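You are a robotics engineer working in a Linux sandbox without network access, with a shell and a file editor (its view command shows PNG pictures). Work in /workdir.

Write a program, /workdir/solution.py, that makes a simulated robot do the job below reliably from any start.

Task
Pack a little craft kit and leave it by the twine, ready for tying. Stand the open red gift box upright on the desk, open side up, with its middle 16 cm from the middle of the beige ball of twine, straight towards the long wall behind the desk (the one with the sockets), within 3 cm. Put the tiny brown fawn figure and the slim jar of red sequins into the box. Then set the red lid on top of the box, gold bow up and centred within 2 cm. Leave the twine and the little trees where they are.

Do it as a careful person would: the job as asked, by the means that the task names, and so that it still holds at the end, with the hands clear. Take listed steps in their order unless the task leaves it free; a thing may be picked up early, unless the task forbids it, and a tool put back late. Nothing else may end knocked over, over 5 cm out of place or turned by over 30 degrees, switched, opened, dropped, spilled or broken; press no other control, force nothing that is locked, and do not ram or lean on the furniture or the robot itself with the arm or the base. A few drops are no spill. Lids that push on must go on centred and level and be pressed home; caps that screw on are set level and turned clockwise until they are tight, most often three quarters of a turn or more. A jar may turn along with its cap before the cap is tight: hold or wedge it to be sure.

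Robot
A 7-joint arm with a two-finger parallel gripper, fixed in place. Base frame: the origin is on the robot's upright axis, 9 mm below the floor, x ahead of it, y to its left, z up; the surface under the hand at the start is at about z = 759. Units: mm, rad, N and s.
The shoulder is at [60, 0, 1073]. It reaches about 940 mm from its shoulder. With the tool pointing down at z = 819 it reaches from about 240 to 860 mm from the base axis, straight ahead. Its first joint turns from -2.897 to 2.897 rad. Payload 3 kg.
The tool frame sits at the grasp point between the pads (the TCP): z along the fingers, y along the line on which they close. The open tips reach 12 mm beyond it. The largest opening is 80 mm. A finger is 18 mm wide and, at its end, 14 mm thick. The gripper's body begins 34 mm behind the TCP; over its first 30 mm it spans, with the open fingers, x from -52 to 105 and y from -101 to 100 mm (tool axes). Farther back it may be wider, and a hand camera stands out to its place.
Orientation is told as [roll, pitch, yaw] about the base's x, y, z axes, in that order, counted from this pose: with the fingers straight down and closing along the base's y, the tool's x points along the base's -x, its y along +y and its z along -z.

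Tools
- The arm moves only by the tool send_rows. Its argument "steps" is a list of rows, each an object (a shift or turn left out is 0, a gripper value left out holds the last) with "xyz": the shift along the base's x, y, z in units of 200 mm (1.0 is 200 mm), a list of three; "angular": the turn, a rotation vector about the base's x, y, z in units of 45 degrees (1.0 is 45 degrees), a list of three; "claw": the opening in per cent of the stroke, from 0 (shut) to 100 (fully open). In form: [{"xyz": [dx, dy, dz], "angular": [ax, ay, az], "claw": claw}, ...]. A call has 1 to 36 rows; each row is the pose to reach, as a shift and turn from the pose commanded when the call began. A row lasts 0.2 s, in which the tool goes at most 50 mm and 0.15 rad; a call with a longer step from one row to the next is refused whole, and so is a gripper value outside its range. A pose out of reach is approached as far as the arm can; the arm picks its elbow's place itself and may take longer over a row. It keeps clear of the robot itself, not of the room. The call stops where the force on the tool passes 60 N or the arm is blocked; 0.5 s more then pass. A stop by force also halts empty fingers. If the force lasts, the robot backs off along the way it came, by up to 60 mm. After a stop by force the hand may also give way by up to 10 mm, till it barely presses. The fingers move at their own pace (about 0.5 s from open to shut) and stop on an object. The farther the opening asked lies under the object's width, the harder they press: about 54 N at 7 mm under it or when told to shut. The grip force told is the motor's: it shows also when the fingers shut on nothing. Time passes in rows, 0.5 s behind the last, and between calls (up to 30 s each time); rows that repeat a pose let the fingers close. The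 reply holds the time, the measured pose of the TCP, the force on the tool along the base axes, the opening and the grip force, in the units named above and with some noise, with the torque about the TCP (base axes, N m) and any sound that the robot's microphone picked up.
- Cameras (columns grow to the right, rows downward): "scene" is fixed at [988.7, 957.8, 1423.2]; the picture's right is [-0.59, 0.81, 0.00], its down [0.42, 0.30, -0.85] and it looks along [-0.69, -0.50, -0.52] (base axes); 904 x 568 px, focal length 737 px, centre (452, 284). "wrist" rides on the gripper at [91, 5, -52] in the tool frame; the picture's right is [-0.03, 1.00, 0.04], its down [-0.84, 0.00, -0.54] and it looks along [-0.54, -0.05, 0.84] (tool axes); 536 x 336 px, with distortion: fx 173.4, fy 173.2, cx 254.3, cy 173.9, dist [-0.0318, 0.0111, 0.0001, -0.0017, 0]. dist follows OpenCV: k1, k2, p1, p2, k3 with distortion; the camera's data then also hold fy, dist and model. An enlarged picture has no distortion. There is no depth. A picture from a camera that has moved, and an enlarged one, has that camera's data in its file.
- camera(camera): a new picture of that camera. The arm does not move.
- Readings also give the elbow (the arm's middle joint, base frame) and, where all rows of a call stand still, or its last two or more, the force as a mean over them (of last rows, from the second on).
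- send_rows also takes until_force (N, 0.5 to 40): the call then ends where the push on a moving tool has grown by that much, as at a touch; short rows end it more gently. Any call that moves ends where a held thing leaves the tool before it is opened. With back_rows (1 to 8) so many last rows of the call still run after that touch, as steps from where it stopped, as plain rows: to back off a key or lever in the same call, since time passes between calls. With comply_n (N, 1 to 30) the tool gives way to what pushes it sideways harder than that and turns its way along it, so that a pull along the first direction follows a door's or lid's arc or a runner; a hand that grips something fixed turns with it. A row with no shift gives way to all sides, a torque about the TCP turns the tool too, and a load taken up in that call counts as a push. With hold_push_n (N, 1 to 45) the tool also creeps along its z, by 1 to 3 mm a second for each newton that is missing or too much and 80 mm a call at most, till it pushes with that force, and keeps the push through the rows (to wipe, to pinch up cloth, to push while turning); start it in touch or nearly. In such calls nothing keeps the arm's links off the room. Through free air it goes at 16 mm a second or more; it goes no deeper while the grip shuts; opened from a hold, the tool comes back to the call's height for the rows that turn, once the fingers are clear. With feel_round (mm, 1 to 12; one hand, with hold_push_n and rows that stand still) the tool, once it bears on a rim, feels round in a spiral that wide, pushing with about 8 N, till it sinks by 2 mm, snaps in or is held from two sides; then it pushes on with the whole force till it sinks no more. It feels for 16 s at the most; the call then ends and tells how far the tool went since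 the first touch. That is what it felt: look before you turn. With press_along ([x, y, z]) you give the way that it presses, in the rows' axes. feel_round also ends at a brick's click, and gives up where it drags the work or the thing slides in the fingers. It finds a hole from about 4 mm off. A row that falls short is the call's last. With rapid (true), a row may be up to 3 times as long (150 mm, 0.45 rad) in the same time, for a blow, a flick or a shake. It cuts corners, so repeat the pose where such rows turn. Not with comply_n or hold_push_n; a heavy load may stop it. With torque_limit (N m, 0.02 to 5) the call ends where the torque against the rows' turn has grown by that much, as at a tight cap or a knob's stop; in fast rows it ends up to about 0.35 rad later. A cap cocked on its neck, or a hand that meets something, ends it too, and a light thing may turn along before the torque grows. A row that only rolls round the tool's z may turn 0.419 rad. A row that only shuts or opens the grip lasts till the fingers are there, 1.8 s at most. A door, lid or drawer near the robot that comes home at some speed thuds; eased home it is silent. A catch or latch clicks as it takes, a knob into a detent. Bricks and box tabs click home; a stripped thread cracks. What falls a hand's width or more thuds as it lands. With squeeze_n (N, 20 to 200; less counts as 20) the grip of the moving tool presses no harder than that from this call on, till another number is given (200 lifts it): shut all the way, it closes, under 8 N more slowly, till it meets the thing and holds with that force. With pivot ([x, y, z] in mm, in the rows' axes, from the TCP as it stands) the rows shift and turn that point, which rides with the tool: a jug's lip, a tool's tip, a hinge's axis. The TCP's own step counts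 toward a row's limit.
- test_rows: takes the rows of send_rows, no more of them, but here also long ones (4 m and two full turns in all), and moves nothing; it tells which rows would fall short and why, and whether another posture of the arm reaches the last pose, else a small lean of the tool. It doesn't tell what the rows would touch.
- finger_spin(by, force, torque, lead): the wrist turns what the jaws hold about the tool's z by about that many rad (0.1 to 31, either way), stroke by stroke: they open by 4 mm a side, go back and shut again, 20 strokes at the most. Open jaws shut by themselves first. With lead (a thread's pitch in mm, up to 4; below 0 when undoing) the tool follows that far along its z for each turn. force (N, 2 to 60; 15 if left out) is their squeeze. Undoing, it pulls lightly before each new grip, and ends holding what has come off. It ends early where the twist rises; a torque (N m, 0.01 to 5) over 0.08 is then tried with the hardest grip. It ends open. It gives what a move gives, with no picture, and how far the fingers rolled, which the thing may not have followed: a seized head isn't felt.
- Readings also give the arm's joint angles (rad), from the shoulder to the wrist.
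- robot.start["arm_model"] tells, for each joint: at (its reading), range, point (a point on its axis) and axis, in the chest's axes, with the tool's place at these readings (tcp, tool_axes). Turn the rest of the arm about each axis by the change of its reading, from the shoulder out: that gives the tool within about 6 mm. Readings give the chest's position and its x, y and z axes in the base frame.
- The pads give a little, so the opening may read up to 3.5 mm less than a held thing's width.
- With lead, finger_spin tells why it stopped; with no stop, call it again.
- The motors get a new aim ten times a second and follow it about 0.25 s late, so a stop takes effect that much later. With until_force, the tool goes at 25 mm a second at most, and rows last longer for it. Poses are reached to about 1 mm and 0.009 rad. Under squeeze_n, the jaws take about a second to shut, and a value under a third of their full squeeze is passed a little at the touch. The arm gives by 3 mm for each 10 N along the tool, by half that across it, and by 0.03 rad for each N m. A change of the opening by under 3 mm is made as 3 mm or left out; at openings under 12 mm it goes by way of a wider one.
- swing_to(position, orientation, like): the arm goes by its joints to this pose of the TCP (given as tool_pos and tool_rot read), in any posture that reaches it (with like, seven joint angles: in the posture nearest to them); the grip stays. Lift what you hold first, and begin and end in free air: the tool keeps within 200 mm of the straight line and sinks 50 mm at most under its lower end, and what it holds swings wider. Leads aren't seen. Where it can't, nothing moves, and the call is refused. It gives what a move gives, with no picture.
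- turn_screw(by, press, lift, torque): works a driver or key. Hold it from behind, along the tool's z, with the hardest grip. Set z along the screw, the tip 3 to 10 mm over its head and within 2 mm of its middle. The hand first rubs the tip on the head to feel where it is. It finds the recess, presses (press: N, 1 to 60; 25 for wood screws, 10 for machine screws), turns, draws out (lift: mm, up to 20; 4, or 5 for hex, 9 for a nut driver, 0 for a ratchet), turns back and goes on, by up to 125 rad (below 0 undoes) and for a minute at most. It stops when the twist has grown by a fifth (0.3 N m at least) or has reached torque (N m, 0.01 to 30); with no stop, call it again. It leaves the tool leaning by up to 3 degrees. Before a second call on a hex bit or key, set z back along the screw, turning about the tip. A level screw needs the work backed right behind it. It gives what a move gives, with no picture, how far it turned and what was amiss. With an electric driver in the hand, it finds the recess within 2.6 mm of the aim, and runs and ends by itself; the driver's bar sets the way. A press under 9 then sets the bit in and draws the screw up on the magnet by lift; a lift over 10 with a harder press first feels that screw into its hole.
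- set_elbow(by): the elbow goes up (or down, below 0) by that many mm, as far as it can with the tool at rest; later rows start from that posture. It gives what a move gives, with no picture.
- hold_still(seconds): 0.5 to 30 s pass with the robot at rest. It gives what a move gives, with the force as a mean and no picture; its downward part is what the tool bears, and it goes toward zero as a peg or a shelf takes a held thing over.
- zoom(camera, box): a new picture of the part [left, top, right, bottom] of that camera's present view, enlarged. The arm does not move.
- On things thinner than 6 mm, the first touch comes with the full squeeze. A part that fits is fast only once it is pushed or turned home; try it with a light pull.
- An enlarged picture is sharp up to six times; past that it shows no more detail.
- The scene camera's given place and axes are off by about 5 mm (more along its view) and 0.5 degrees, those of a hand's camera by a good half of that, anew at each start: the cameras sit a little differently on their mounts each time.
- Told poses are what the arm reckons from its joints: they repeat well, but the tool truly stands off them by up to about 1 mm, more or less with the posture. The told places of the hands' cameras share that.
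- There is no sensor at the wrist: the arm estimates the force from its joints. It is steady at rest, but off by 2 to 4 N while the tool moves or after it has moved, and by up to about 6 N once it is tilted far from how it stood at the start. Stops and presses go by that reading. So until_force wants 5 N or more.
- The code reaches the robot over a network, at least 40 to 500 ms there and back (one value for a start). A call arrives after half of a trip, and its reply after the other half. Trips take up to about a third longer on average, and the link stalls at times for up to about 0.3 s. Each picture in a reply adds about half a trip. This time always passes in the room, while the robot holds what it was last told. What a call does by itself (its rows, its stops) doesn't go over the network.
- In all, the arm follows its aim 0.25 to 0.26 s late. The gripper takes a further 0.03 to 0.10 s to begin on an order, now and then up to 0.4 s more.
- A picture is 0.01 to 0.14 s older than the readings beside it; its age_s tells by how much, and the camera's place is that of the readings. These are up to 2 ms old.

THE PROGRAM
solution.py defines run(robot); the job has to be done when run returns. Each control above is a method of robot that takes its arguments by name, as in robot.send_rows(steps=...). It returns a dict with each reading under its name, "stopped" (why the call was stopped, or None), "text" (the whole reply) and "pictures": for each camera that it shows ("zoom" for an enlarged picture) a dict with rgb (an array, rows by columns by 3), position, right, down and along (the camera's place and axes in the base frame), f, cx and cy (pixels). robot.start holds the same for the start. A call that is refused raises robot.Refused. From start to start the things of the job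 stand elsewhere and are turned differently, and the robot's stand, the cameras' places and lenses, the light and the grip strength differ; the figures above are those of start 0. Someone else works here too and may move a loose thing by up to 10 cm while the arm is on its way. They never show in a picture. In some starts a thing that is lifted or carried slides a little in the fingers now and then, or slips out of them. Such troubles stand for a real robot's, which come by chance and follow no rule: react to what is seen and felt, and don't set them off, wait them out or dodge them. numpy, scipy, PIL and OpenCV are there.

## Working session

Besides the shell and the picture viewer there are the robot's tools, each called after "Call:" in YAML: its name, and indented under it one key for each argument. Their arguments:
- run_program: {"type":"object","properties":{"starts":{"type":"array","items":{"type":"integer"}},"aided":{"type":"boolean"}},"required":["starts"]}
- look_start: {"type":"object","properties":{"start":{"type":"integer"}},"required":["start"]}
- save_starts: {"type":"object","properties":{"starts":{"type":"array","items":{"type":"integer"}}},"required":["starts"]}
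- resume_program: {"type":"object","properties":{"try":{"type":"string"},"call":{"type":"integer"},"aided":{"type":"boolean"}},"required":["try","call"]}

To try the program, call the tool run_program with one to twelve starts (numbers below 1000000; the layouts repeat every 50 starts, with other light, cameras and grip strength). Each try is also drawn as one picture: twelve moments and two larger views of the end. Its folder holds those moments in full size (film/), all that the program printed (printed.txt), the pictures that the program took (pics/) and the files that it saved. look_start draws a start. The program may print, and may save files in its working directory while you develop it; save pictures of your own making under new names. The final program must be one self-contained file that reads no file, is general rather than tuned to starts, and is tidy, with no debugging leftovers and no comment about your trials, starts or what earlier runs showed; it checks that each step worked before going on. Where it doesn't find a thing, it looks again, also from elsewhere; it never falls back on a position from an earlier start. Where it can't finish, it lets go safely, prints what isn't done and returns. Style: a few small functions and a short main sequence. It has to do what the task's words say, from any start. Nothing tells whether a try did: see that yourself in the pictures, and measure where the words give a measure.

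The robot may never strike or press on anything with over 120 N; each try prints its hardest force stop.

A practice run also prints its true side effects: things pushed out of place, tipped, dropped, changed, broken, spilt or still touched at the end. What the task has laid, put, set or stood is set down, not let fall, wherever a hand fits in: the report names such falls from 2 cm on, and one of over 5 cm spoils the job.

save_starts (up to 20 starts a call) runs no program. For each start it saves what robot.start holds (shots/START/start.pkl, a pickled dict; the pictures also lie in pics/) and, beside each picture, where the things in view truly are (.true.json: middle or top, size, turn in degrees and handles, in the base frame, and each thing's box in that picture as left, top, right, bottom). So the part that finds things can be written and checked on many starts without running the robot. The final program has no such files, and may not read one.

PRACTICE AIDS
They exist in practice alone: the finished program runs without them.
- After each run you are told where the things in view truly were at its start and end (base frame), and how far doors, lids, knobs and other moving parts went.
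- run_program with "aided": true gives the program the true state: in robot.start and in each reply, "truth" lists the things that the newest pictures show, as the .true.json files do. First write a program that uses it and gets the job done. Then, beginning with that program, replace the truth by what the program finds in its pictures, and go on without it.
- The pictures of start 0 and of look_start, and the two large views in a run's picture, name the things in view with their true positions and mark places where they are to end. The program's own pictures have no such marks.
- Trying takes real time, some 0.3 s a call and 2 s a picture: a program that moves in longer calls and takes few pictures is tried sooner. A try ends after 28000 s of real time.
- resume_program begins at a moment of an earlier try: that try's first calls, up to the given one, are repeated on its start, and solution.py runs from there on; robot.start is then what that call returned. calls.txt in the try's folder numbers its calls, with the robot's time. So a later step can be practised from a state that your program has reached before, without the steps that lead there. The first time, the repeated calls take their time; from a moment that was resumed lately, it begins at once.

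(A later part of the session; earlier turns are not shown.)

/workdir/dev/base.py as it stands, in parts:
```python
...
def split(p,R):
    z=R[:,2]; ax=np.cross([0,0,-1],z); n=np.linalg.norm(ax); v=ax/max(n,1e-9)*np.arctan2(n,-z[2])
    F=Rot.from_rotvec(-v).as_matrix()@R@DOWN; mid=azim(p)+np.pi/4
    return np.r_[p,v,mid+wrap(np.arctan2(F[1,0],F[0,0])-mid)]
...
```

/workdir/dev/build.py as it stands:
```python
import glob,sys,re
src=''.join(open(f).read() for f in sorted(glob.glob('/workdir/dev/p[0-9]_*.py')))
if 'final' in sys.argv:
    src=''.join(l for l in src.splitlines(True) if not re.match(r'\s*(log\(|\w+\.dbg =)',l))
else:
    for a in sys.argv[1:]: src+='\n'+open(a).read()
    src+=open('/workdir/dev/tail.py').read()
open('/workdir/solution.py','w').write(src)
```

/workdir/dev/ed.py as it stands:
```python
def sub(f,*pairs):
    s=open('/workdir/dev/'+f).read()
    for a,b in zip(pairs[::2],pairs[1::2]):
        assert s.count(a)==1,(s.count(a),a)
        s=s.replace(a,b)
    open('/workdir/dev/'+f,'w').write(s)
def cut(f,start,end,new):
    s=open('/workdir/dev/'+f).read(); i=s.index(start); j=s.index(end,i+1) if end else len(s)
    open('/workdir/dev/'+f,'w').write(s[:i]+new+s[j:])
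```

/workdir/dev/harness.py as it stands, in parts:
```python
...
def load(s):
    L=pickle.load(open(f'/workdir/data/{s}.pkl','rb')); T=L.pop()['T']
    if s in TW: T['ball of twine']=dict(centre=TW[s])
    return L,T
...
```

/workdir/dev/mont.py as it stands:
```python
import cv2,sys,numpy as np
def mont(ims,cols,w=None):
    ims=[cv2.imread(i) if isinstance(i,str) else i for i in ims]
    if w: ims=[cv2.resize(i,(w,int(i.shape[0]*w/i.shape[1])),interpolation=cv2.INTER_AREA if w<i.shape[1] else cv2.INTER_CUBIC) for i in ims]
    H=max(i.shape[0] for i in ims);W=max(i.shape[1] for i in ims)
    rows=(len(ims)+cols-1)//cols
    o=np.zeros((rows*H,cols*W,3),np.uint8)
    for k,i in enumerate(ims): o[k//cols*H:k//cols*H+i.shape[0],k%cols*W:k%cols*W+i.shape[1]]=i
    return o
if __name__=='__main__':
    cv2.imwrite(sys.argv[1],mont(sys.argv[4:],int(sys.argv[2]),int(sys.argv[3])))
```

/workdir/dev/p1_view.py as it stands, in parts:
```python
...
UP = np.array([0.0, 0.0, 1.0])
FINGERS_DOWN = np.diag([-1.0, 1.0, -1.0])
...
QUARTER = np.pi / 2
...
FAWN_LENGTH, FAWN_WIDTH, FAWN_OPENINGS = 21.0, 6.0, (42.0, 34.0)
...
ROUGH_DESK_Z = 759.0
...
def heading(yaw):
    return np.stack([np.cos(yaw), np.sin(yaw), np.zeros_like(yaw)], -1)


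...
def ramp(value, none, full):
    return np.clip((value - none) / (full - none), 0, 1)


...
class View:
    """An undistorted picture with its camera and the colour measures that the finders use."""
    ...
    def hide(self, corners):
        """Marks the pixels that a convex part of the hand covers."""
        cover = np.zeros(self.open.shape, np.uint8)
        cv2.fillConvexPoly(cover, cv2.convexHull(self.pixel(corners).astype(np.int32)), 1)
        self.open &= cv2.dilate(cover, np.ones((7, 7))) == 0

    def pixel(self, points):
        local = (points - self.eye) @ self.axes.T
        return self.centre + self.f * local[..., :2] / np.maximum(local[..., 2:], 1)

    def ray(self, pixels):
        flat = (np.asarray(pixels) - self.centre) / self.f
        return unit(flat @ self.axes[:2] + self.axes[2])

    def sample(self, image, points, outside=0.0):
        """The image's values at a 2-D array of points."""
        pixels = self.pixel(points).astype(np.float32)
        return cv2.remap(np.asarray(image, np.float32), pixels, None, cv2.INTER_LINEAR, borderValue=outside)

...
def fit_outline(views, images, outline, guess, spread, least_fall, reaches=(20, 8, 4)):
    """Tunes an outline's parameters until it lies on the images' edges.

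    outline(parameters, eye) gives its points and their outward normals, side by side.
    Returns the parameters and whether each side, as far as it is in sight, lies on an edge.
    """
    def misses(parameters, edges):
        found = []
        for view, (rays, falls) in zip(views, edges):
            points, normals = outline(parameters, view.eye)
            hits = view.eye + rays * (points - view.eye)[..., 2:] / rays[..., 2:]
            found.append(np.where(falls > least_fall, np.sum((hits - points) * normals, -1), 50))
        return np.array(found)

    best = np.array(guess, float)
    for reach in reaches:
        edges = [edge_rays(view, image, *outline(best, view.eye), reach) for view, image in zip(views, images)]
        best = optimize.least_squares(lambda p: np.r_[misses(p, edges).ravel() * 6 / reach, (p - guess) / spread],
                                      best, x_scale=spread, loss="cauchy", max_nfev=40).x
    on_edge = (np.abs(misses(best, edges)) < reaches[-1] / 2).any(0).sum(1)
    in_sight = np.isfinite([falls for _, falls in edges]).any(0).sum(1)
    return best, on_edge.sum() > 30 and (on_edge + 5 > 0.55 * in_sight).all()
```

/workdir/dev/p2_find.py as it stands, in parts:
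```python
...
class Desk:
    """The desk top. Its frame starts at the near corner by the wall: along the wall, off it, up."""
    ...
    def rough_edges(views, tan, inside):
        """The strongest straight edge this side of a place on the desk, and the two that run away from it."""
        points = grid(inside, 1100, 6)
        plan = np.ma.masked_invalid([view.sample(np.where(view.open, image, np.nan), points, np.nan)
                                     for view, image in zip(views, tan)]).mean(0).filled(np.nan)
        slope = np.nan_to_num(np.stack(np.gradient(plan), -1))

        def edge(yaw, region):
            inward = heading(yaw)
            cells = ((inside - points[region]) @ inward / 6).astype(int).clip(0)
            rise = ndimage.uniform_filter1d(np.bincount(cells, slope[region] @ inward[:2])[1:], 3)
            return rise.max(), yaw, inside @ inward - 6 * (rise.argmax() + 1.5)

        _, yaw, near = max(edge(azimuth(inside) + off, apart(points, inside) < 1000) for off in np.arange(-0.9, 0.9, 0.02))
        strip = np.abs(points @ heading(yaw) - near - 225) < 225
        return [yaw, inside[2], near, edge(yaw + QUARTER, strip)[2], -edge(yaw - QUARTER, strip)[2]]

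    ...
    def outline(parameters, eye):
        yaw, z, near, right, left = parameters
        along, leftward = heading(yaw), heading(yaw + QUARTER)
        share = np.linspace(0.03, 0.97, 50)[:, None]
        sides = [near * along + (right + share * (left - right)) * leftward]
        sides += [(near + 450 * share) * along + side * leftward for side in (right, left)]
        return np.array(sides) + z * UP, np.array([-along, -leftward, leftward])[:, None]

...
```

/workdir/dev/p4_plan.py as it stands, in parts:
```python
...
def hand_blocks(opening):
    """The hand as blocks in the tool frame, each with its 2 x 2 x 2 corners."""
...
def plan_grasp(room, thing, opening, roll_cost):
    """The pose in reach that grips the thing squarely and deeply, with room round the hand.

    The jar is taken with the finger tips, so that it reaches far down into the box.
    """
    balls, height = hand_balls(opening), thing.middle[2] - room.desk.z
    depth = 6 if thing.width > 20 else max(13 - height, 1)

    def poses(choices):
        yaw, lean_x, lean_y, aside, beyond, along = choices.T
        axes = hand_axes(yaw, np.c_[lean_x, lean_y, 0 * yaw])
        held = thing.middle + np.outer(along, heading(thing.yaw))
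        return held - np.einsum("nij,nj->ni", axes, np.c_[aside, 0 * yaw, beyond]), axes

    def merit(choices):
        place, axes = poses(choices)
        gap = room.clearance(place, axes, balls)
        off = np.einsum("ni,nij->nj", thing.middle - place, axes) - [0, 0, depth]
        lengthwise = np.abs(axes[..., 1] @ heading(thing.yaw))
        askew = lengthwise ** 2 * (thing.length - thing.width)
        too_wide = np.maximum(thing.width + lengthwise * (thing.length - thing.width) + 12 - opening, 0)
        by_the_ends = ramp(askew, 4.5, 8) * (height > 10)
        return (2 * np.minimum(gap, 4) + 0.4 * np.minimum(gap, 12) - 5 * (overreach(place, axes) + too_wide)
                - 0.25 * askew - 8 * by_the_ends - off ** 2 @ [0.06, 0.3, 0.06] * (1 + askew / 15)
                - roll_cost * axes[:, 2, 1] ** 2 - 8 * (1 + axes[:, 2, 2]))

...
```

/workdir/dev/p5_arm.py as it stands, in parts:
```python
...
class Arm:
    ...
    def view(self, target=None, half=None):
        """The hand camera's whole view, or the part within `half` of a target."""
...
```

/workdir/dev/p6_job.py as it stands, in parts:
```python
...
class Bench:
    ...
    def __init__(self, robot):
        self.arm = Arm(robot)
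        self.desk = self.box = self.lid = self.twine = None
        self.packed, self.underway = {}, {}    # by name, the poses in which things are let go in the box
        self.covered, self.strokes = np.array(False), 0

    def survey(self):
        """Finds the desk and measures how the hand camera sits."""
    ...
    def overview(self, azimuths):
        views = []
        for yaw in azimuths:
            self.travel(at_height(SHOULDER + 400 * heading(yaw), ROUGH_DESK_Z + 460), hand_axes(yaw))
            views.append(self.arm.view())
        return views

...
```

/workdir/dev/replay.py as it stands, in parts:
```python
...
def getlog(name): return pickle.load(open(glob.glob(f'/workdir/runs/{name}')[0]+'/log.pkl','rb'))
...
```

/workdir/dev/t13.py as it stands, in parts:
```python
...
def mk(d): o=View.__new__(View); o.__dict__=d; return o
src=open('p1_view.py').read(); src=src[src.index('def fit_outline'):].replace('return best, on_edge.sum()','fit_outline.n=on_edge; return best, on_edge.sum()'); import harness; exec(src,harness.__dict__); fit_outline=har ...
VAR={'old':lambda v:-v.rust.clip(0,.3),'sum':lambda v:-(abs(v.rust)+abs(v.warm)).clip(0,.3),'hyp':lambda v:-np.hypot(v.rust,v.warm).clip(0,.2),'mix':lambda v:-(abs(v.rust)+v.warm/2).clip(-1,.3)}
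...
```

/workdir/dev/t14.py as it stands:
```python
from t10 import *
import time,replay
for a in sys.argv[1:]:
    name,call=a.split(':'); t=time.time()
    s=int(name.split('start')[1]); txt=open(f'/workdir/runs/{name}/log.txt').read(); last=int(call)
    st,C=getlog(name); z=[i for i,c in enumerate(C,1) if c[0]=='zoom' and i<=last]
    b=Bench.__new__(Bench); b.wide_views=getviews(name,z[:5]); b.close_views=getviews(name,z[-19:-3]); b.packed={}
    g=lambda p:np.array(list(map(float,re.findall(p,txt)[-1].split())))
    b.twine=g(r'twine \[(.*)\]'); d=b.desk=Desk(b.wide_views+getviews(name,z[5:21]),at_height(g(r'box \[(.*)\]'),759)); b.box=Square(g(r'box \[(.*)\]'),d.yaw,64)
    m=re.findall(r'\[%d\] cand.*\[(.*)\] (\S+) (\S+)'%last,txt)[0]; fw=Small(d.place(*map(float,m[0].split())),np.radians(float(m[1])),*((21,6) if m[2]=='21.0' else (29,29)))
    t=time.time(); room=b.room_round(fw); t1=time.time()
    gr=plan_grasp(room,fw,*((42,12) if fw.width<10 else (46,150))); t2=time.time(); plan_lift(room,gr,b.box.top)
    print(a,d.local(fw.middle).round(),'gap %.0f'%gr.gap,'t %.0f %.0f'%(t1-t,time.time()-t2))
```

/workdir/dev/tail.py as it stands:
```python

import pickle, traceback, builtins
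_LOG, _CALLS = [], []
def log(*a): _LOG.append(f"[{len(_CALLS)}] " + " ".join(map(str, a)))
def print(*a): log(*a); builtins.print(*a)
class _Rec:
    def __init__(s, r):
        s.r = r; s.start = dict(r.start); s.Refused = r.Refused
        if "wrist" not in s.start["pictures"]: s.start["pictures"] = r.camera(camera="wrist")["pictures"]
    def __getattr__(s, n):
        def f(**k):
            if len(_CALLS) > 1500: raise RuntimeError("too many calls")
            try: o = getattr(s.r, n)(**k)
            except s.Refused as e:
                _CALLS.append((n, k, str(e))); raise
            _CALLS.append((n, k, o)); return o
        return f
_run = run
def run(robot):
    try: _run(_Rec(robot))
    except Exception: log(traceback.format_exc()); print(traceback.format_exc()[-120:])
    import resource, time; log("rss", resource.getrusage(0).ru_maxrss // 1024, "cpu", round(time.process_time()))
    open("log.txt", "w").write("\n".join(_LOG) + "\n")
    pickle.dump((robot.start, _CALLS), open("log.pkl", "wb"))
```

View /tmp/a.png

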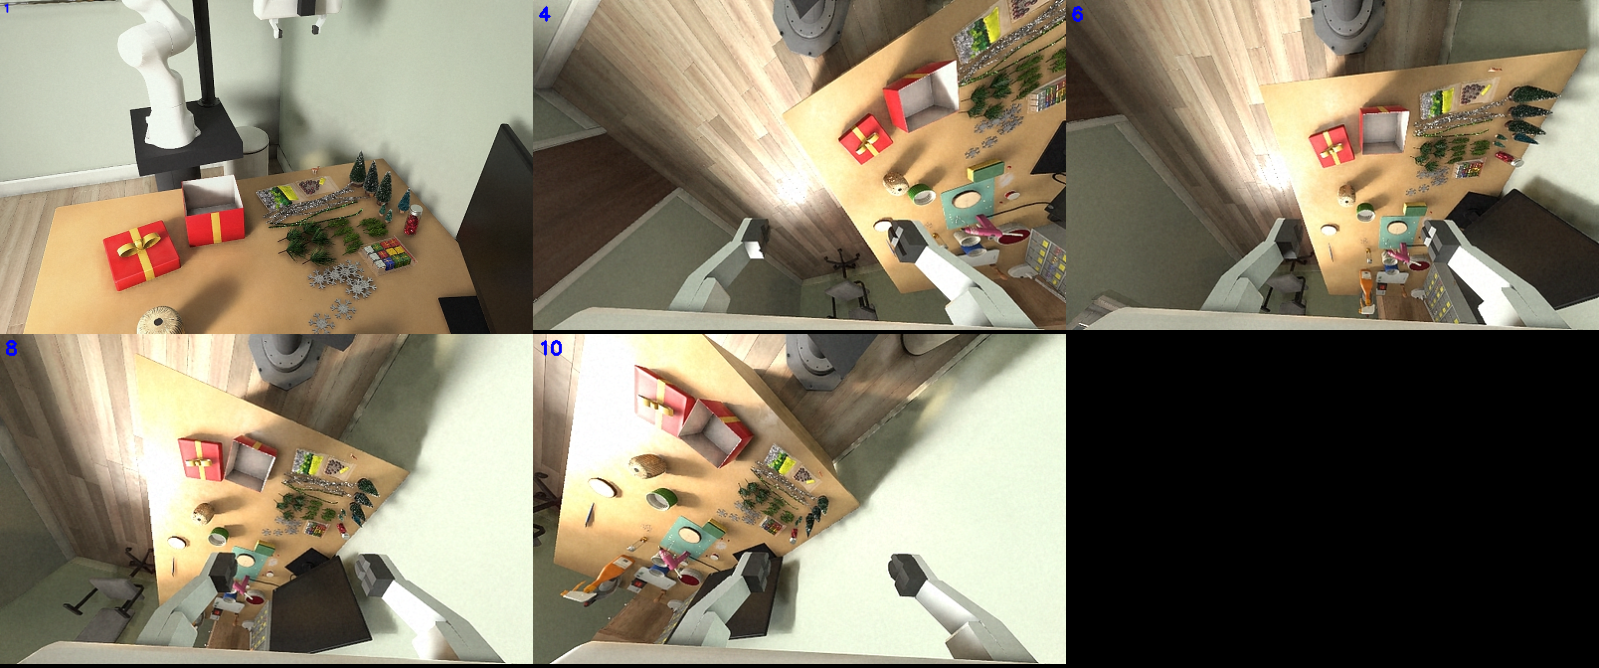

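```bash
cd /workdir/dev; sed -n 12,30p replay.py; grep -n -A10 "def true_desk" harness.py; cat > t15.py <<'E'
from replay import *
def first_views(name,n=4):
    st,C=getlog(name); out=[]; last=None
    scene=View(C[0][2]['pictures']['scene'])
    rays = scene.ray(np.argwhere(scene.red > np.percentile(scene.red, 99))[:, ::-1])
    red = np.median(scene.eye + rays * (ROUGH_DESK_Z + 30 - scene.eye[2]) / rays[:, 2:], 0) - 30 * UP
    for f,k,o in C:
        if f=='zoom':
            v=View(o['pictures']['zoom']); ax=Rotation.from_euler("xyz", last["tool_rot"]).as_matrix() @ FINGERS_DOWN
            for b in hand_blocks(80)[:7]: v.hide(np.array(last['tool_pos'])+b.reshape(-1,3)@ax.T)
            out.append(v)
            if len(out)==n: break
        elif f!='camera' and not isinstance(o,str): last=o
    return scene,out,red
if __name__=='__main__':
    scene,views,red=first_views(sys.argv[1])
    tan = [view.warm * view.light for view in views]
    tan = [np.clip(image / np.percentile(image, 85), 0, 1.2) for image in tan]
    g=Desk.rough_edges(views,tan,red); print(np.round(g,2),red)
    p,fits=fit_outline(views,tan,Desk.outline,g,[0.05, 12, 30, 30, 30], 0.1, (40, 20, 10)); print(p,fits)
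    ims=[]
    for v,t in zip(views,tan):
        im=cv2.cvtColor(np.uint8(t*200),cv2.COLOR_GRAY2BGR)
        for q in v.pixel(Desk.outline(p,v.eye)[0].reshape(-1,3))[::3]: cv2.circle(im,tuple(q.astype(int).tolist()),1,(0,0,255),-1)
        ims.append(im)
    cv2.imwrite('/tmp/a.png',mont(ims,4,400))
E
python3 t15.py 047_start82
```

```text
    st,C=getlog(name); m=getmount(name); out=[]
    for i,(n,k,o) in enumerate(C,1):
        if isinstance(o,str): continue
        if 'tool_pos' in o: p=np.array(o['tool_pos']); R=Rotation.from_euler('xyz',o['tool_rot']).as_matrix()@FINGERS_DOWN; w=o['gripper_width']
        if n=='zoom' and i in idx:
            v=View(o['pictures']['zoom']); v.correct(m); v.p,v.R,v.i=p,R,i
            for b in hand_blocks(w)[:7]: v.hide(p+b.reshape(-1,3)@R.T)
            out.append(v)
    return out
def draw(v,P,k=2,col=(0,255,0),im=None):
    if im is None: im=cv2.resize((v.rgb[...,::-1]*(.5+.5*v.open[...,None])).astype(np.uint8),None,fx=k,fy=k,interpolation=cv2.INTER_CUBIC)
    for u in v.pixel(P.reshape(-1,3)): cv2.circle(im,tuple(((u+.5)*k).astype(int).tolist()),1,col,-1)
    return im

def scene(name,s,last):
    """desk, views (wide + latest scan before call `last`) of a recorded run"""
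    st,C=getlog(name); L,T=load(s%50); d=true_desk(T)
    z=[i for i,c in enumerate(C,1) if c[0]=='zoom' and i<=last]
    return d,T,getviews(name,z[:5]+z[-19:-3]),getviews(name,z[-3:])
19:def true_desk(T):
20-    d=Desk.__new__(Desk); dk=T['craft desk']; d.yaw=np.radians(dk['yaw']); d.z=dk['top'][2]; d.depth=942
21-    d.to_wall=heading(d.yaw+QUARTER); d.corner=np.array(dk['top'])-850*heading(d.yaw)+355*d.to_wall; d.axes=np.array([heading(d.yaw),-d.to_wall,UP]); return d
[  -0.06  759.    367.06 -190.71  619.29] [593.78  10.47 759.  ]
[  -0.07  758.26  365.52 -173.72  624.77] False
```

View /tmp/a.png

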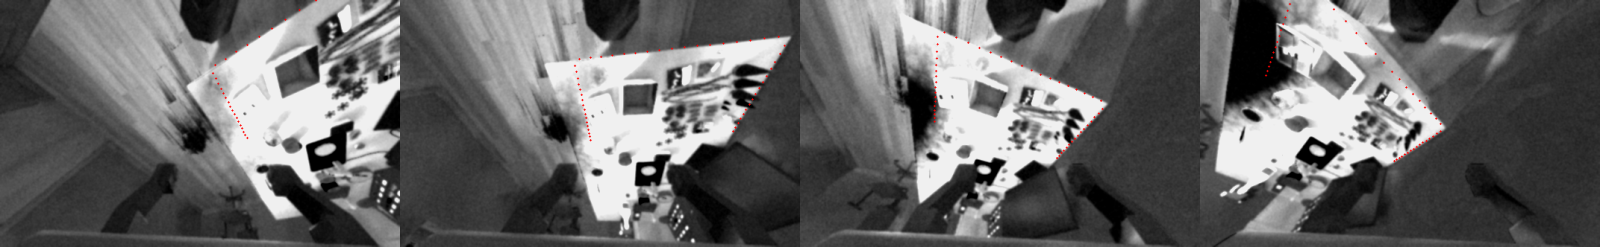

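```bash
cd /workdir/dev; cat > t16.py <<'E'
from t15 import *
import os,re
P='/workdir/data/overviews.pkl'
if not os.path.exists(P) or 'new' in sys.argv:
    D=pickle.load(open(P,'rb')) if os.path.exists(P) else {}
    for d in sorted(glob.glob('/workdir/runs/0*'))[::-1]:
        n=d.split('/')[-1]; s=int(n.split('start')[1])
        if s in D or int(n[:3])<20 or not os.path.exists(d+'/log.pkl'): continue
        try:
            sc,v,red=first_views(n)
            if len(v)==4: D[s]=(n,sc.__dict__,[x.__dict__ for x in v],red)
        except Exception as e: pass
    pickle.dump(D,open(P,'wb'))
D=pickle.load(open(P,'rb'))
def mk(d): v=View.__new__(View); v.__dict__.update(d); return v
if __name__=='__main__':
  out=[]
  for s in sorted(D):
    n,sc,v,red=D[s]; views=[mk(x) for x in v]
    try: d=Desk(views+([mk(sc)] if 'scene' in sys.argv else []),red); ok=abs(d.depth-942)<25 and d.to_wall@heading(d.yaw+QUARTER)>0; r='%.0f'%d.depth
    except Setback: ok=False; r='none'
    out.append((min(fit_outline.dbg),min(Desk.dbg),s,ok,r))
  print(len(out),'bad',[(o[2],o[4]) for o in out if not o[3]])
  print('share',[(o[2],round(float(o[0]),2)) for o in sorted(out)[:8]])
  print('ratio',[(o[2],round(float(o[1]),2)) for o in sorted(out,key=lambda o:o[1])[:8]])
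E
cat > /tmp/e.py <<'E'
from ed import *
sub('p1_view.py','''    return best, on_edge.sum() > 30''','''    fit_outline.dbg = (on_edge + 5) / np.maximum(in_sight, 1)
    return best, on_edge.sum() > 30''')
sub('p2_find.py','''            return rise.max(), yaw,''','''            Desk.dbg = [*getattr(Desk, "dbg", [9])[-1:], rise.max() / rise[np.abs(np.arange(len(rise)) - rise.argmax()) > 7].max()]
            return rise.max(), yaw,''')
E
PYTHONPATH=$PYTHONPATH:. python3 /tmp/e.py; OMP_NUM_THREADS=1 python3 t16.py
```

```text
51 bad [(82, 'none')]
share [(82, 0.4), (9, 0.7), (14, 0.82), (64, 0.86), (26, 0.86), (72, 0.88), (0, 0.9), (13, 0.92)]
ratio [(82, 1.03), (18, 1.4), (0, 1.65), (28, 1.72), (35, 1.8), (64, 1.85), (72, 1.94), (9, 1.96)]
```

```bash
cd /workdir/dev; cat > /tmp/e.py <<'E'
from ed import *
cut('p2_find.py','        plan = np.ma.masked_invalid(','        def edge(yaw','''        plans = [view.sample(np.where(view.open, image, np.nan), points, np.nan) for view, image in zip(views, tan)]
        slopes = np.stack(np.gradient(plans, axis=(1, 2)), -1)
        slopes /= np.maximum(np.linalg.norm(slopes, axis=-1, keepdims=True), 0.12)
        slope = np.ma.masked_invalid(slopes).mean(0).filled(0)

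''')
sub('p2_find.py','''[1:], 3)
''','''[1:], 3)
            rise -= ndimage.median_filter(rise, 15).clip(0)
''')
E
PYTHONPATH=$PYTHONPATH:. python3 /tmp/e.py; export OMP_NUM_THREADS=1; (python3 t16.py > /tmp/o1 & python3 t16.py scene > /tmp/o2; wait); cat /tmp/o1 /tmp/o2
```

```text
51 bad []
share [(9, 0.7), (14, 0.82), (64, 0.86), (26, 0.86), (72, 0.88), (0, 0.9), (13, 0.92), (22, 0.92)]
ratio [(28, 1.37), (108, 1.37), (64, 1.44), (29, 1.63), (115, 1.64), (16, 1.75), (85, 1.79), (18, 1.8)]
51 bad [(7, '979')]
share [(9, 0.7), (64, 0.88), (82, 0.9), (24, 0.94), (26, 0.94), (29, 0.96), (72, 0.96), (39, 0.96)]
ratio [(64, 1.13), (28, 1.18), (29, 1.31), (115, 1.33), (108, 1.34), (85, 1.58), (65, 1.63), (0, 1.69)]
```

```bash
cd /workdir/dev; export OMP_NUM_THREADS=1; sed -i 's/keepdims=True), 0.12)/keepdims=True), float(__import__("os").environ["CAP"]))/' p2_find.py; (CAP=0.2 python3 t16.py > /tmp/o1 & CAP=0.4 python3 t16.py > /tmp/o2; wait); cat /tmp/o1 /tmp/o2
```

```text
51 bad []
share [(9, 0.7), (14, 0.82), (64, 0.86), (26, 0.86), (72, 0.88), (0, 0.9), (13, 0.92), (22, 0.92)]
ratio [(28, 1.79), (18, 1.84), (0, 1.99), (64, 2.05), (82, 2.19), (108, 2.19), (115, 2.38), (72, 2.38)]
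51 bad []
share [(9, 0.7), (14, 0.82), (64, 0.86), (26, 0.86), (72, 0.88), (0, 0.9), (13, 0.92), (22, 0.92)]
ratio [(18, 1.48), (82, 1.71), (0, 1.81), (28, 1.97), (72, 2.12), (20, 2.21), (9, 2.47), (64, 2.57)]
```

```bash
cd /workdir/dev; cat > /tmp/e.py <<'E'
from ed import *
sub('p2_find.py','float(__import__("os").environ["CAP"])','0.25')
sub('p4_plan.py','''        by_the_ends = ramp(askew, 4.5, 8) * (height > 10)
''','''        unsafe = np.interp(askew, [0, 3, 4.6, 6, 10, 14], [0, 0.8, 2, 9, 9, 6]) if on_its_feet else 0.25 * askew
''','- 0.25 * askew - 8 * by_the_ends - off ** 2 @ [0.06, 0.3, 0.06]','- unsafe - off ** 2 @ [0.12, 0.3, 0.06]',
'''    depth = 6 if thing.width > 20 else max(13 - height, 1)
''','''    depth = 6 if thing.width > FAWN_WIDTH else max(13 - height, 1)
    on_its_feet = thing.width == FAWN_WIDTH and height > 10
''','''    The jar is taken with the finger tips, so that it reaches far down into the box.
''','''    The jar is taken with the finger tips, so that it reaches far down into the box.
    The standing fawn is taken by its flanks, else by its ends: pinched aslant, it may shoot out.
''')
sub('p6_job.py','''        views = []
        for yaw in azimuths:
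''','''        """Views from high up, taken from other stands each time."""
        views = []
        for yaw in azimuths + next(self.sidesteps):
''','''        self.covered, self.strokes = np.array(False), 0
''','''        self.covered, self.strokes = np.array(False), 0
        self.sidesteps = itertools.cycle((0, -0.2, 0.2, -0.1, 0.1))
''')
E
PYTHONPATH=$PYTHONPATH:. python3 /tmp/e.py
f(){ echo $1:$(grep -m1 -E "cand.*close 0\.[4-9].* 21.0$" ../runs/$1/log.txt | sed -E 's/^\[([0-9]+).*/\1/'); }
export OMP_NUM_THREADS=1; (python3 t14.py $(f 044_start31) $(f 040_start22) $(f 047_start85) $(f 044_start39) > /tmp/o1 2>&1 &  python3 t14.py $(f 044_start33) $(f 044_start34) $(f 032_start17) $(f 029_start0) > /tmp/o2 2>&1; wait); grep -hv "^lift" /tmp/o1 /tmp/o2 | paste - - | cut -c1-120
```

```text
grasp gap 12.2 mid [-0.  0.  2.] lean 28 roll -0.03 along 0.86	044_start31:191 [362.  70.  16.] gap 12 t 57 0
grasp gap 5.6 mid [ 0. -1.  2.] lean 5 roll -0.08 along 0.17	040_start22:196 [ 23. 276.  16.] gap 6 t 1 0
grasp gap 3.4 mid [1. 1. 1.] lean 20 roll -0.04 along 0.95	047_start85:189 [297.  47.  16.] gap 3 t 1 0
grasp gap 2.3 mid [ 2. -0. 11.] lean 42 roll 0.21 along 0.60	044_start39:193 [386.  93.  16.] gap 2 t 1 0
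grasp gap 2.5 mid [-1. -2.  6.] lean 24 roll 0.07 along 0.43	044_start33:193 [214. 168.  16.] gap 2 t 57 0
grasp gap 6.1 mid [ 0. -0.  5.] lean 12 roll -0.21 along 0.55	044_start34:193 [235.  54.  16.] gap 6 t 1 0
grasp gap 8.6 mid [0. 0. 2.] lean 6 roll -0.09 along 0.48	032_start17:190 [324. 103.  15.] gap 9 t 1 0
grasp gap 4.0 mid [ 1.  0. 10.] lean 21 roll -0.33 along 0.55	029_start0:254 [192.  50.  15.] gap 4 t 1 0
```

```bash
cd /workdir/dev; python3 build.py; python3 -m py_compile ../solution.py && echo ok; df -h /workdir | tail -1
```

```text
ok
/dev/vda        252G   15G   68G  18% /
```

Call:
run_program:
  starts: [82,85,70,81,83,150,151,152,153,154]

```text
start 82: the program ran to its end; ended at 417 s after 256 calls; force stops 0; side effects: none; picture: runs/048_start82/film.png
truly, at the start (base frame, mm): gift box middle [535.0, 36.0, 804.0], turned -95.0 degrees; craft desk top [1232.0, 180.0, 755.0], turned -4.0 degrees; fawn figurine middle [419.0, 364.0, 769.0], turned -113.0 degrees; sequin jar middle [713.0, 480.0, 793.0], turned -20.0 degrees; box lid middle [589.0, -141.0, 781.0], turned 100.0 degrees; berry zip bag middle [478.0, 343.0, 759.0]; tall green bottle-brush tree middle [499.0, 455.0, 810.0], turned -4.0 degrees; pom-pom zip bag middle [490.0, 232.0, 759.0]; light green pom-pom middle [513.0, 232.0, 761.0], turned -4.0 degrees; white pom-pom middle [459.0, 178.0, 761.0], turned -4.0 degrees; tinsel pipe cleaner middle [540.0, 295.0, 763.0]; dark green pom-pom middle [523.0, 243.0, 760.0], turned -5.0 degrees; tinsel pipe cleaner middle [537.0, 321.0, 762.0]; white pom-pom middle [480.0, 181.0, 760.0], turned -5.0 degrees; light green pom-pom middle [524.0, 233.0, 760.0], turned -4.0 degrees; tinsel pipe cleaner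 middle [534.0, 296.0, 758.0]
truly, at the end (base frame, mm): gift box middle [837.0, 29.0, 804.0], turned -94.0 degrees; craft desk top [1232.0, 180.0, 755.0], turned -4.0 degrees; box lid middle [837.0, 29.0, 852.0], turned 176.0 degrees; ball of twine middle [819.0, -120.0, 792.0], turned -4.0 degrees; white glue pot middle [953.0, -47.0, 778.0], turned 2.0 degrees; glitter snowflake middle [871.0, 172.0, 756.0], turned 2.0 degrees; glitter snowflake middle [773.0, 211.0, 758.0], turned 171.0 degrees; pine pick middle [693.0, 190.0, 773.0], turned -4.0 degrees; sponge middle [968.0, 190.0, 772.0]; glitter snowflake middle [854.0, 226.0, 756.0], turned -176.0 degrees; pine pick middle [729.0, 234.0, 774.0], turned -4.0 degrees; glitter snowflake middle [776.0, 246.0, 759.0], turned -35.0 degrees; pine pick middle [645.0, 202.0, 772.0], turned -4.0 degrees; glitter snowflake middle [823.0, 275.0, 759.0], turned -36.0 degrees; glitter snowflake middle [776.0, 272.0, 759.0], turned -3.0 degrees; pine pick middle [674.0, 256.0, 772.0], turned -4.0 degrees
The kit is packed.

start 85: the program ran to its end; ended at 385 s after 253 calls; force stops 0; side effects: none; picture: runs/048_start85/film.png
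truly, at the start (base frame, mm): gift box middle [317.0, -285.0, 802.0], turned 48.0 degrees; fawn figurine middle [884.0, -62.0, 767.0], turned 90.0 degrees; sequin jar middle [864.0, -101.0, 791.0], turned -58.0 degrees; box lid middle [314.0, -572.0, 779.0], turned -50.0 degrees; white pom-pom middle [517.0, -174.0, 758.0], turned -45.0 degrees; pom-pom zip bag middle [531.0, -145.0, 757.0]; white pom-pom middle [515.0, -193.0, 758.0], turned -45.0 degrees; white pom-pom middle [534.0, -183.0, 758.0], turned -45.0 degrees; light green pom-pom middle [549.0, -160.0, 758.0], turned -45.0 degrees; white pom-pom middle [534.0, -194.0, 758.0], turned -45.0 degrees; light green pom-pom middle [549.0, -170.0, 758.0], turned -45.0 degrees; white pom-pom middle [531.0, -203.0, 758.0], turned -45.0 degrees; neon yellow pom-pom middle [542.0, -188.0, 758.0], turned -45.0 degrees; white pom-pom middle [548.0, -180.0, 758.0], turned -45.0 degrees; light green pom-pom middle [558.0, -167.0, 758.0], turned -45.0 degrees; dark green pom-pom middle [564.0, -159.0, 758.0], turned -45.0 degrees
truly, at the end (base frame, mm): gift box middle [577.0, -414.0, 802.0], turned 44.0 degrees; craft desk top [1056.0, -673.0, 753.0], turned -45.0 degrees; box lid middle [577.0, -413.0, 850.0], turned -46.0 degrees; ball of twine middle [464.0, -517.0, 787.0], turned -45.0 degrees; pine pick middle [660.0, -318.0, 770.0], turned -54.0 degrees; pine pick middle [628.0, -270.0, 770.0], turned -45.0 degrees; pine pick middle [712.0, -301.0, 771.0], turned -45.0 degrees; glitter snowflake middle [731.0, -348.0, 756.0], turned 130.0 degrees; pine pick middle [652.0, -225.0, 771.0], turned -45.0 degrees; pine pick middle [686.0, -248.0, 770.0], turned -45.0 degrees; white pom-pom middle [531.0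, -203.0, 758.0], turned -45.0 degrees; glitter snowflake middle [778.0, -398.0, 754.0], turned -53.0 degrees; white glue pot middle [731.0, -629.0, 776.0], turned -45.0 degrees; white pom-pom middle [523.0, -199.0, 758.0], turned -45.0 degrees; glitter snowflake middle [756.0, -322.0, 756.0], turned -77.0 degrees; white pom-pom middle [534.0, -194.0, 758.0], turned -45.0 degrees
The kit is packed.

start 70: the program ran to its end; ended at 460 s after 291 calls; force stops 0; side effects: none; picture: runs/048_start70/film.png
truly, at the start (base frame, mm): gift box middle [486.0, 137.0, 796.0], turned 11.0 degrees; craft desk top [1224.0, 370.0, 748.0], turned 3.0 degrees; fawn figurine middle [425.0, 636.0, 762.0], turned 106.0 degrees; sequin jar middle [658.0, 608.0, 786.0], turned 4.0 degrees; box lid middle [732.0, -154.0, 774.0], turned 170.0 degrees
truly, at the end (base frame, mm): gift box middle [792.0, 179.0, 796.0], turned 3.0 degrees; craft desk top [1224.0, 370.0, 748.0], turned 3.0 degrees; box lid middle [793.0, 178.0, 845.0], turned -177.0 degrees; ball of twine middle [794.0, 26.0, 782.0], turned 3.0 degrees; white glue pot middle [974.0, 157.0, 771.0], turned 3.0 degrees; pine pick middle [691.0, 299.0, 765.0], turned -9.0 degrees; glitter snowflake middle [825.0, 319.0, 749.0], turned -11.0 degrees; sponge middle [924.0, 322.0, 764.0]; glitter snowflake middle [765.0, 345.0, 750.0], turned 178.0 degrees; pine pick middle [718.0, 362.0, 766.0], turned 3.0 degrees; pine pick middle [639.0, 320.0, 765.0], turned 3.0 degrees; glitter snowflake middle [763.0, 380.0, 751.0], turned -28.0 degrees; glitter snowflake middle [806.0, 384.0, 751.0], turned 172.0 degrees; pine pick middle [661.0, 377.0, 765.0], turned 3.0 degrees; glitter snowflake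 middle [760.0, 405.0, 751.0], turned 4.0 degrees; pine pick middle [621.0, 367.0, 766.0], turned 3.0 degrees
Setback: a thing slipped out of the fingers.
The kit is packed.

start 81: the program ran to its end; ended at 431 s after 260 calls; force stops 0; side effects: none; picture: runs/048_start81/film.png
truly, at the start (base frame, mm): gift box middle [271.0, 414.0, 800.0], turned 136.0 degrees; craft desk top [685.0, 973.0, 752.0], turned 41.0 degrees; fawn figurine middle [127.0, 867.0, 765.0], turned -31.0 degrees; sequin jar middle [99.0, 813.0, 790.0], turned 56.0 degrees; box lid middle [369.0, 164.0, 778.0], turned 159.0 degrees; white pom-pom middle [152.0, 467.0, 757.0], turned 41.0 degrees; white pom-pom middle [162.0, 483.0, 757.0], turned 41.0 degrees; white pom-pom middle [154.0, 440.0, 757.0], turned 41.0 degrees; white pom-pom middle [160.0, 498.0, 757.0], turned 41.0 degrees; neon yellow pom-pom middle [130.0, 467.0, 757.0], turned 41.0 degrees; light green pom-pom middle [130.0, 484.0, 757.0], turned 41.0 degrees; light green pom-pom middle [141.0, 500.0, 757.0], turned 41.0 degrees; white pom-pom middle [134.0, 442.0, 757.0], turned 41.0 degrees; white pom-pom middle [138.0, 433.0, 757.0], turned 41.0 degrees; neon yellow pom-pom middle [124.0, 475.0, 757.0], turned 41.0 degrees; neon yellow pom-pom middle [125.0, 459.0, 757.0], turned 41.0 degrees
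truly, at the end (base frame, mm): gift box middle [446.0, 606.0, 800.0], turned 131.0 degrees; craft desk top [685.0, 973.0, 752.0], turned 41.0 degrees; box lid middle [446.0, 605.0, 849.0], turned -139.0 degrees; ball of twine middle [543.0, 489.0, 784.0], turned 41.0 degrees; white glue pot middle [620.0, 651.0, 775.0], turned 41.0 degrees; pine pick middle [315.0, 589.0, 769.0], turned 48.0 degrees; sponge middle [510.0, 758.0, 768.0]; glitter snowflake middle [339.0, 670.0, 755.0], turned -144.0 degrees; glitter snowflake middle [419.0, 735.0, 753.0], turned 60.0 degrees; pine pick middle [292.0, 654.0, 769.0], turned 41.0 degrees; glitter snowflake middle [347.0, 726.0, 755.0], turned -150.0 degrees; glitter snowflake middle [316.0, 696.0, 755.0], turned 10.0 degrees; pine pick middle [255.0, 572.0, 769.0], turned 41.0 degrees; glitter snowflake middle [298.0, 714.0, 755.0], turned 42.0 degrees; glitter snowflake middle [328.0, 750.0, 757.0], turned 9.0 degrees; pine pick middle [237.0, 631.0, 768.0], turned 41.0 degrees
The kit is packed.

start 83: the program ran to its end; ended at 499 s after 265 calls; force stops 0; side effects: none; picture: runs/048_start83/film.png
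truly, at the start (base frame, mm): gift box middle [258.0, 383.0, 794.0], turned 47.0 degrees; fawn figurine middle [37.0, 704.0, 761.0], turned 83.0 degrees; sequin jar middle [36.0, 829.0, 784.0], turned 34.0 degrees; box lid middle [579.0, 282.0, 772.0], turned -36.0 degrees; ball of twine middle [427.0, 396.0, 779.0], turned 47.0 degrees
truly, at the end (base frame, mm): gift box middle [317.0, 505.0, 794.0], turned 47.0 degrees; craft desk top [609.0, 1042.0, 746.0], turned 47.0 degrees; box lid middle [317.0, 504.0, 843.0], turned -44.0 degrees; ball of twine middle [427.0, 396.0, 779.0], turned 47.0 degrees; pine pick middle [262.0, 629.0, 763.0], turned 47.0 degrees; pine pick middle [222.0, 599.0, 763.0], turned 47.0 degrees; white pom-pom middle [159.0, 500.0, 751.0], turned 47.0 degrees; white pom-pom middle [155.0, 491.0, 751.0], turned 47.0 degrees; white pom-pom middle [150.0, 483.0, 751.0], turned 47.0 degrees; white pom-pom middle [150.0, 503.0, 751.0], turned 47.0 degrees; white pom-pom middle [146.0, 494.0, 750.0], turned 47.0 degrees; white pom-pom middle [145.0, 475.0, 751.0], turned 47.0 degrees; neon yellow pom-pom middle [144.0, 510.0, 751.0], turned 47.0 degrees; white pom-pom middle [141.0, 483.0, 751.0], turned 47.0 degrees; white pom-pom middle [140.0, 466.0, 751.0], turned 47.0 degrees; white pom-pom middle [139.0, 501.0, 751.0], turned 47.0 degrees
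The kit is packed.

start 150: the program ran to its end; ended at 822 s after 479 calls; force stops 0; side effects: none; picture: runs/048_start150/film.png
truly, at the start (base frame, mm): gift box middle [376.0, 376.0, 807.0], turned -132.0 degrees; fawn figurine middle [98.0, 830.0, 773.0], turned 177.0 degrees; sequin jar middle [230.0, 869.0, 797.0], turned 49.0 degrees; box lid middle [672.0, 264.0, 785.0], turned 156.0 degrees; berry zip bag middle [137.0, 610.0, 762.0]; pom-pom zip bag middle [220.0, 535.0, 763.0]; tall green bottle-brush tree middle [76.0, 706.0, 813.0], turned 38.0 degrees; tinsel pipe cleaner middle [211.0, 608.0, 763.0]; tinsel pipe cleaner middle [195.0, 633.0, 765.0]; tinsel pipe cleaner middle [209.0, 612.0, 761.0]; white pom-pom middle [257.0, 549.0, 764.0], turned 38.0 degrees; neon yellow pom-pom middle [264.0, 542.0, 764.0], turned 38.0 degrees; tinsel pipe cleaner middle [222.0, 624.0, 767.0]
truly, at the end (base frame, mm): gift box middle [458.0, 519.0, 807.0], turned -141.0 degrees; craft desk top [803.0, 998.0, 759.0], turned 38.0 degrees; box lid middle [458.0, 518.0, 856.0], turned -141.0 degrees; ball of twine middle [550.0, 394.0, 794.0], turned 38.0 degrees; pine pick middle [415.0, 640.0, 776.0], turned 49.0 degrees; pine pick middle [355.0, 618.0, 775.0], turned 38.0 degrees; white pom-pom middle [278.0, 529.0, 764.0], turned 38.0 degrees; white pom-pom middle [272.0, 521.0, 764.0], turned 38.0 degrees; pine pick middle [395.0, 698.0, 777.0], turned 38.0 degrees; white pom-pom middle [266.0, 514.0, 764.0], turned 38.0 degrees; white pom-pom middle [269.0, 533.0, 763.0], turned 38.0 degrees; white pom-pom middle [264.0, 526.0, 763.0], turned 38.0 degrees; glitter snowflake middle [444.0, 712.0, 762.0], turned -147.0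 degrees; white pom-pom middle [260.0, 506.0, 764.0], turned 38.0 degrees; pine pick middle [313.0, 646.0, 777.0], turned 38.0 degrees; neon yellow pom-pom middle [264.0, 542.0, 764.0], turned 38.0 degrees
Setback: a thing slipped out of the fingers.
Setback: the fingers missed the fawn.
Setback: a thing slipped out of the fingers.
Setback: the fingers missed the lid.
The kit is packed.

start 151: the program ran to its end; ended at 567 s after 349 calls; force stops 0; side effects: none; picture: runs/048_start151/film.png
truly, at the start (base frame, mm): gift box middle [429.0, 19.0, 797.0], turned 10.0 degrees; fawn figurine middle [351.0, 530.0, 762.0], turned -151.0 degrees; sequin jar middle [619.0, 532.0, 787.0], turned 18.0 degrees; box lid middle [616.0, -222.0, 775.0], turned 99.0 degrees; ball of twine middle [650.0, -35.0, 786.0], turned 4.0 degrees
truly, at the end (base frame, mm): gift box middle [645.0, 119.0, 797.0], turned 4.0 degrees; craft desk top [1164.0, 323.0, 749.0], turned 4.0 degrees; box lid middle [644.0, 118.0, 845.0], turned -176.0 degrees; ball of twine middle [650.0, -35.0, 786.0], turned 4.0 degrees; pine pick middle [630.0, 254.0, 765.0], turned 4.0 degrees; pine pick middle [580.0, 260.0, 765.0], turned 4.0 degrees; glitter snowflake middle [708.0, 255.0, 750.0], turned 174.0 degrees; pine pick middle [658.0, 303.0, 767.0], turned 4.0 degrees; glitter snowflake middle [746.0, 280.0, 750.0], turned -23.0 degrees; white pom-pom middle [467.0, 229.0, 754.0], turned 4.0 degrees; pine pick middle [562.0, 306.0, 767.0], turned 4.0 degrees; white pom-pom middle [458.0, 225.0, 754.0], turned 4.0 degrees; pine pick middle [601.0, 318.0, 766.0], turned 4.0 degrees; white pom-pom middle [462.0, 237.0, 754.0], turned 4.0 degrees; white pom-pom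 middle [448.0, 223.0, 754.0], turned 4.0 degrees; white pom-pom middle [453.0, 234.0, 753.0], turned 4.0 degrees
Setback: the fingers missed the lid.
The kit is packed.

start 152: the program ran to its end; ended at 405 s after 260 calls; force stops 0; side effects: none; picture: runs/048_start152/film.png
truly, at the start (base frame, mm): gift box middle [397.0, 136.0, 790.0], turned -90.0 degrees; craft desk top [1132.0, 434.0, 742.0], turned 6.0 degrees; fawn figurine middle [389.0, 643.0, 756.0], turned 75.0 degrees; sequin jar middle [555.0, 646.0, 780.0], turned -10.0 degrees; box lid middle [646.0, -99.0, 768.0], turned -68.0 degrees; white pom-pom middle [372.0, 290.0, 747.0], turned 6.0 degrees; white pom-pom middle [383.0, 293.0, 747.0], turned 6.0 degrees; white pom-pom middle [392.0, 296.0, 747.0], turned 6.0 degrees; white pom-pom middle [402.0, 299.0, 747.0], turned 6.0 degrees; white pom-pom middle [375.0, 299.0, 747.0], turned 6.0 degrees; white pom-pom middle [411.0, 302.0, 747.0], turned 6.0 degrees; white pom-pom middle [385.0, 303.0, 747.0], turned 6.0 degrees; white pom-pom middle [395.0, 306.0, 747.0], turned 6.0 degrees; white pom-pom middle [420.0, 305.0, 747.0], turned 7.0 degrees; white pom-pom middle [368.0, 305.0, 747.0], turned 6.0 degrees; white pom-pom middle [404.0, 309.0, 747.0], turned 6.0 degrees
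truly, at the end (base frame, mm): gift box middle [748.0, 235.0, 790.0], turned -84.0 degrees; craft desk top [1132.0, 434.0, 742.0], turned 6.0 degrees; box lid middle [748.0, 235.0, 839.0], turned 7.0 degrees; ball of twine middle [759.0, 83.0, 774.0], turned 6.0 degrees; white glue pot middle [896.0, 206.0, 765.0], turned 6.0 degrees; glitter snowflake middle [753.0, 395.0, 745.0], turned 178.0 degrees; glitter snowflake middle [718.0, 393.0, 745.0], turned -1.0 degrees; glitter snowflake middle [675.0, 380.0, 745.0], turned -179.0 degrees; sponge middle [865.0, 387.0, 758.0]; pine pick middle [600.0, 344.0, 760.0], turned 6.0 degrees; pine pick middle [627.0, 394.0, 760.0], turned 6.0 degrees; glitter snowflake middle [671.0, 415.0, 745.0], turned -25.0 degrees; pine pick middle [551.0, 348.0, 758.0], turned 6.0 degrees; glitter snowflake middle [712.0, 452.0, 746.0], turned -25.0 degrees; glitter snowflake middle [666.0, 440.0, 745.0], turned 8.0 degrees; pine pick middle [569.0, 407.0, 759.0], turned 6.0 degrees
The kit is packed.

start 153: the program ran to its end; ended at 436 s after 260 calls; force stops 0; side effects: none; picture: runs/048_start153/film.png
truly, at the start (base frame, mm): gift box middle [499.0, 50.0, 800.0], turned -87.0 degrees; craft desk top [1166.0, 331.0, 752.0], turned 1.0 degrees; fawn figurine middle [348.0, 546.0, 766.0], turned 11.0 degrees; sequin jar middle [625.0, 571.0, 790.0], turned 14.0 degrees; box lid middle [529.0, -175.0, 778.0], turned -51.0 degrees; wired craft berry middle [398.0, 414.0, 757.0], turned -120.0 degrees; berry zip bag middle [400.0, 422.0, 756.0]; dark green pom-pom middle [399.0, 311.0, 757.0], turned 1.0 degrees; wired craft berry middle [428.0, 402.0, 757.0], turned 81.0 degrees; light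 green pom-pom middle [409.0, 312.0, 757.0], turned 1.0 degrees; light green pom-pom middle [399.0, 298.0, 757.0], turned 1.0 degrees; dark green pom-pom middle [418.0, 316.0, 757.0], turned 1.0 degrees; pom-pom zip bag middle [422.0, 312.0, 756.0]; tall green bottle-brush tree middle [410.0, 535.0, 803.0], turned 1.0 degrees; white pom-pom middle [393.0, 281.0, 757.0], turned 1.0 degrees; light green pom-pom middle [427.0, 309.0, 757.0], turned 1.0 degrees
truly, at the end (base frame, mm): gift box middle [716.0, 158.0, 800.0], turned -89.0 degrees; craft desk top [1166.0, 331.0, 752.0], turned 1.0 degrees; box lid middle [716.0, 157.0, 849.0], turned 1.0 degrees; ball of twine middle [711.0, 5.0, 789.0], turned 1.0 degrees; white glue pot middle [911.0, 125.0, 775.0], turned 1.0 degrees; glitter snowflake middle [772.0, 284.0, 753.0], turned 32.0 degrees; pine pick middle [629.0, 289.0, 769.0], turned 1.0 degrees; glitter snowflake middle [707.0, 319.0, 754.0], turned 176.0 degrees; sponge middle [897.0, 273.0, 768.0]; pine pick middle [660.0, 337.0, 769.0], turned 1.0 degrees; pine pick middle [580.0, 297.0, 769.0], turned 1.0 degrees; glitter snowflake middle [706.0, 354.0, 755.0], turned -30.0 degrees; glitter snowflake middle [806.0, 347.0, 753.0], turned -168.0 degrees; pine pick middle [603.0, 354.0, 768.0], turned 1.0 degrees; glitter snowflake middle [703.0, 379.0, 755.0], turned 3.0 degrees; pine pick middle [564.0, 345.0, 769.0], turned 1.0 degrees
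The kit is packed.

start 154: the program ran to its end; ended at 401 s after 262 calls; force stops 0; side effects: none; picture: runs/048_start154/film.png
truly, at the start (base frame, mm): gift box middle [332.0, 357.0, 792.0], turned 42.0 degrees; fawn figurine middle [17.0, 753.0, 758.0], turned -115.0 degrees; sequin jar middle [147.0, 810.0, 782.0], turned 30.0 degrees; box lid middle [653.0, 230.0, 769.0], turned 121.0 degrees; tall green bottle-brush tree middle [28.0, 644.0, 794.0], turned 42.0 degrees; leaning frosted bottle-brush tree middle [55.0, 689.0, 791.0], turned 42.0 degrees; wired craft berry middle [93.0, 542.0, 748.0], turned 29.0 degrees; wired craft berry middle [96.0, 547.0, 748.0], turned 3.0 degrees; wired craft berry middle [93.0, 535.0, 748.0], turned 51.0 degrees; berry zip bag middle [96.0, 552.0, 747.0]; wired craft berry middle [99.0, 544.0, 748.0], turned -79.0 degrees; wired craft berry middle [93.0, 529.0, 748.0], turned 91.0 degrees; wired craft berry middle [106.0, 534.0, 748.0], turned 29.0 degrees; wired craft berry middle [105.0, 548.0, 748.0], turned -117.0 degrees; wired craft berry middle [111.0, 516.0, 748.0], turned -22.0 degrees; wired craft berry middle [99.0, 513.0, 748.0], turned 152.0 degrees
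truly, at the end (base frame, mm): gift box middle [343.0, 416.0, 792.0], turned 42.0 degrees; craft desk top [733.0, 986.0, 744.0], turned 42.0 degrees; box lid middle [342.0, 417.0, 840.0], turned 42.0 degrees; ball of twine middle [444.0, 299.0, 777.0], turned 42.0 degrees; white pom-pom middle [237.0, 473.0, 749.0], turned 42.0 degrees; white pom-pom middle [242.0, 481.0, 749.0], turned 42.0 degrees; white pom-pom middle [232.0, 465.0, 748.0], turned 42.0 degrees; white pom-pom middle [226.0, 457.0, 748.0], turned 42.0 degrees; white pom-pom middle [221.0, 449.0, 748.0], turned 42.0 degrees; white pom-pom middle [214.0, 441.0, 749.0], turned 42.0 degrees; white pom-pom middle [209.0, 433.0, 749.0], turned 42.0 degrees; white pom-pom middle [222.0, 466.0, 748.0], turned 42.0 degrees; white pom-pom middle [228.0, 477.0, 748.0], turned 42.0 degrees; white pom-pom middle [233.0, 485.0, 748.0], turned 42.0 degrees; white pom-pom middle [216.0, 459.0, 748.0], turned 42.0 degrees; white pom-pom middle [211.0, 451.0, 749.0], turned 42.0 degrees
The kit is packed.
```

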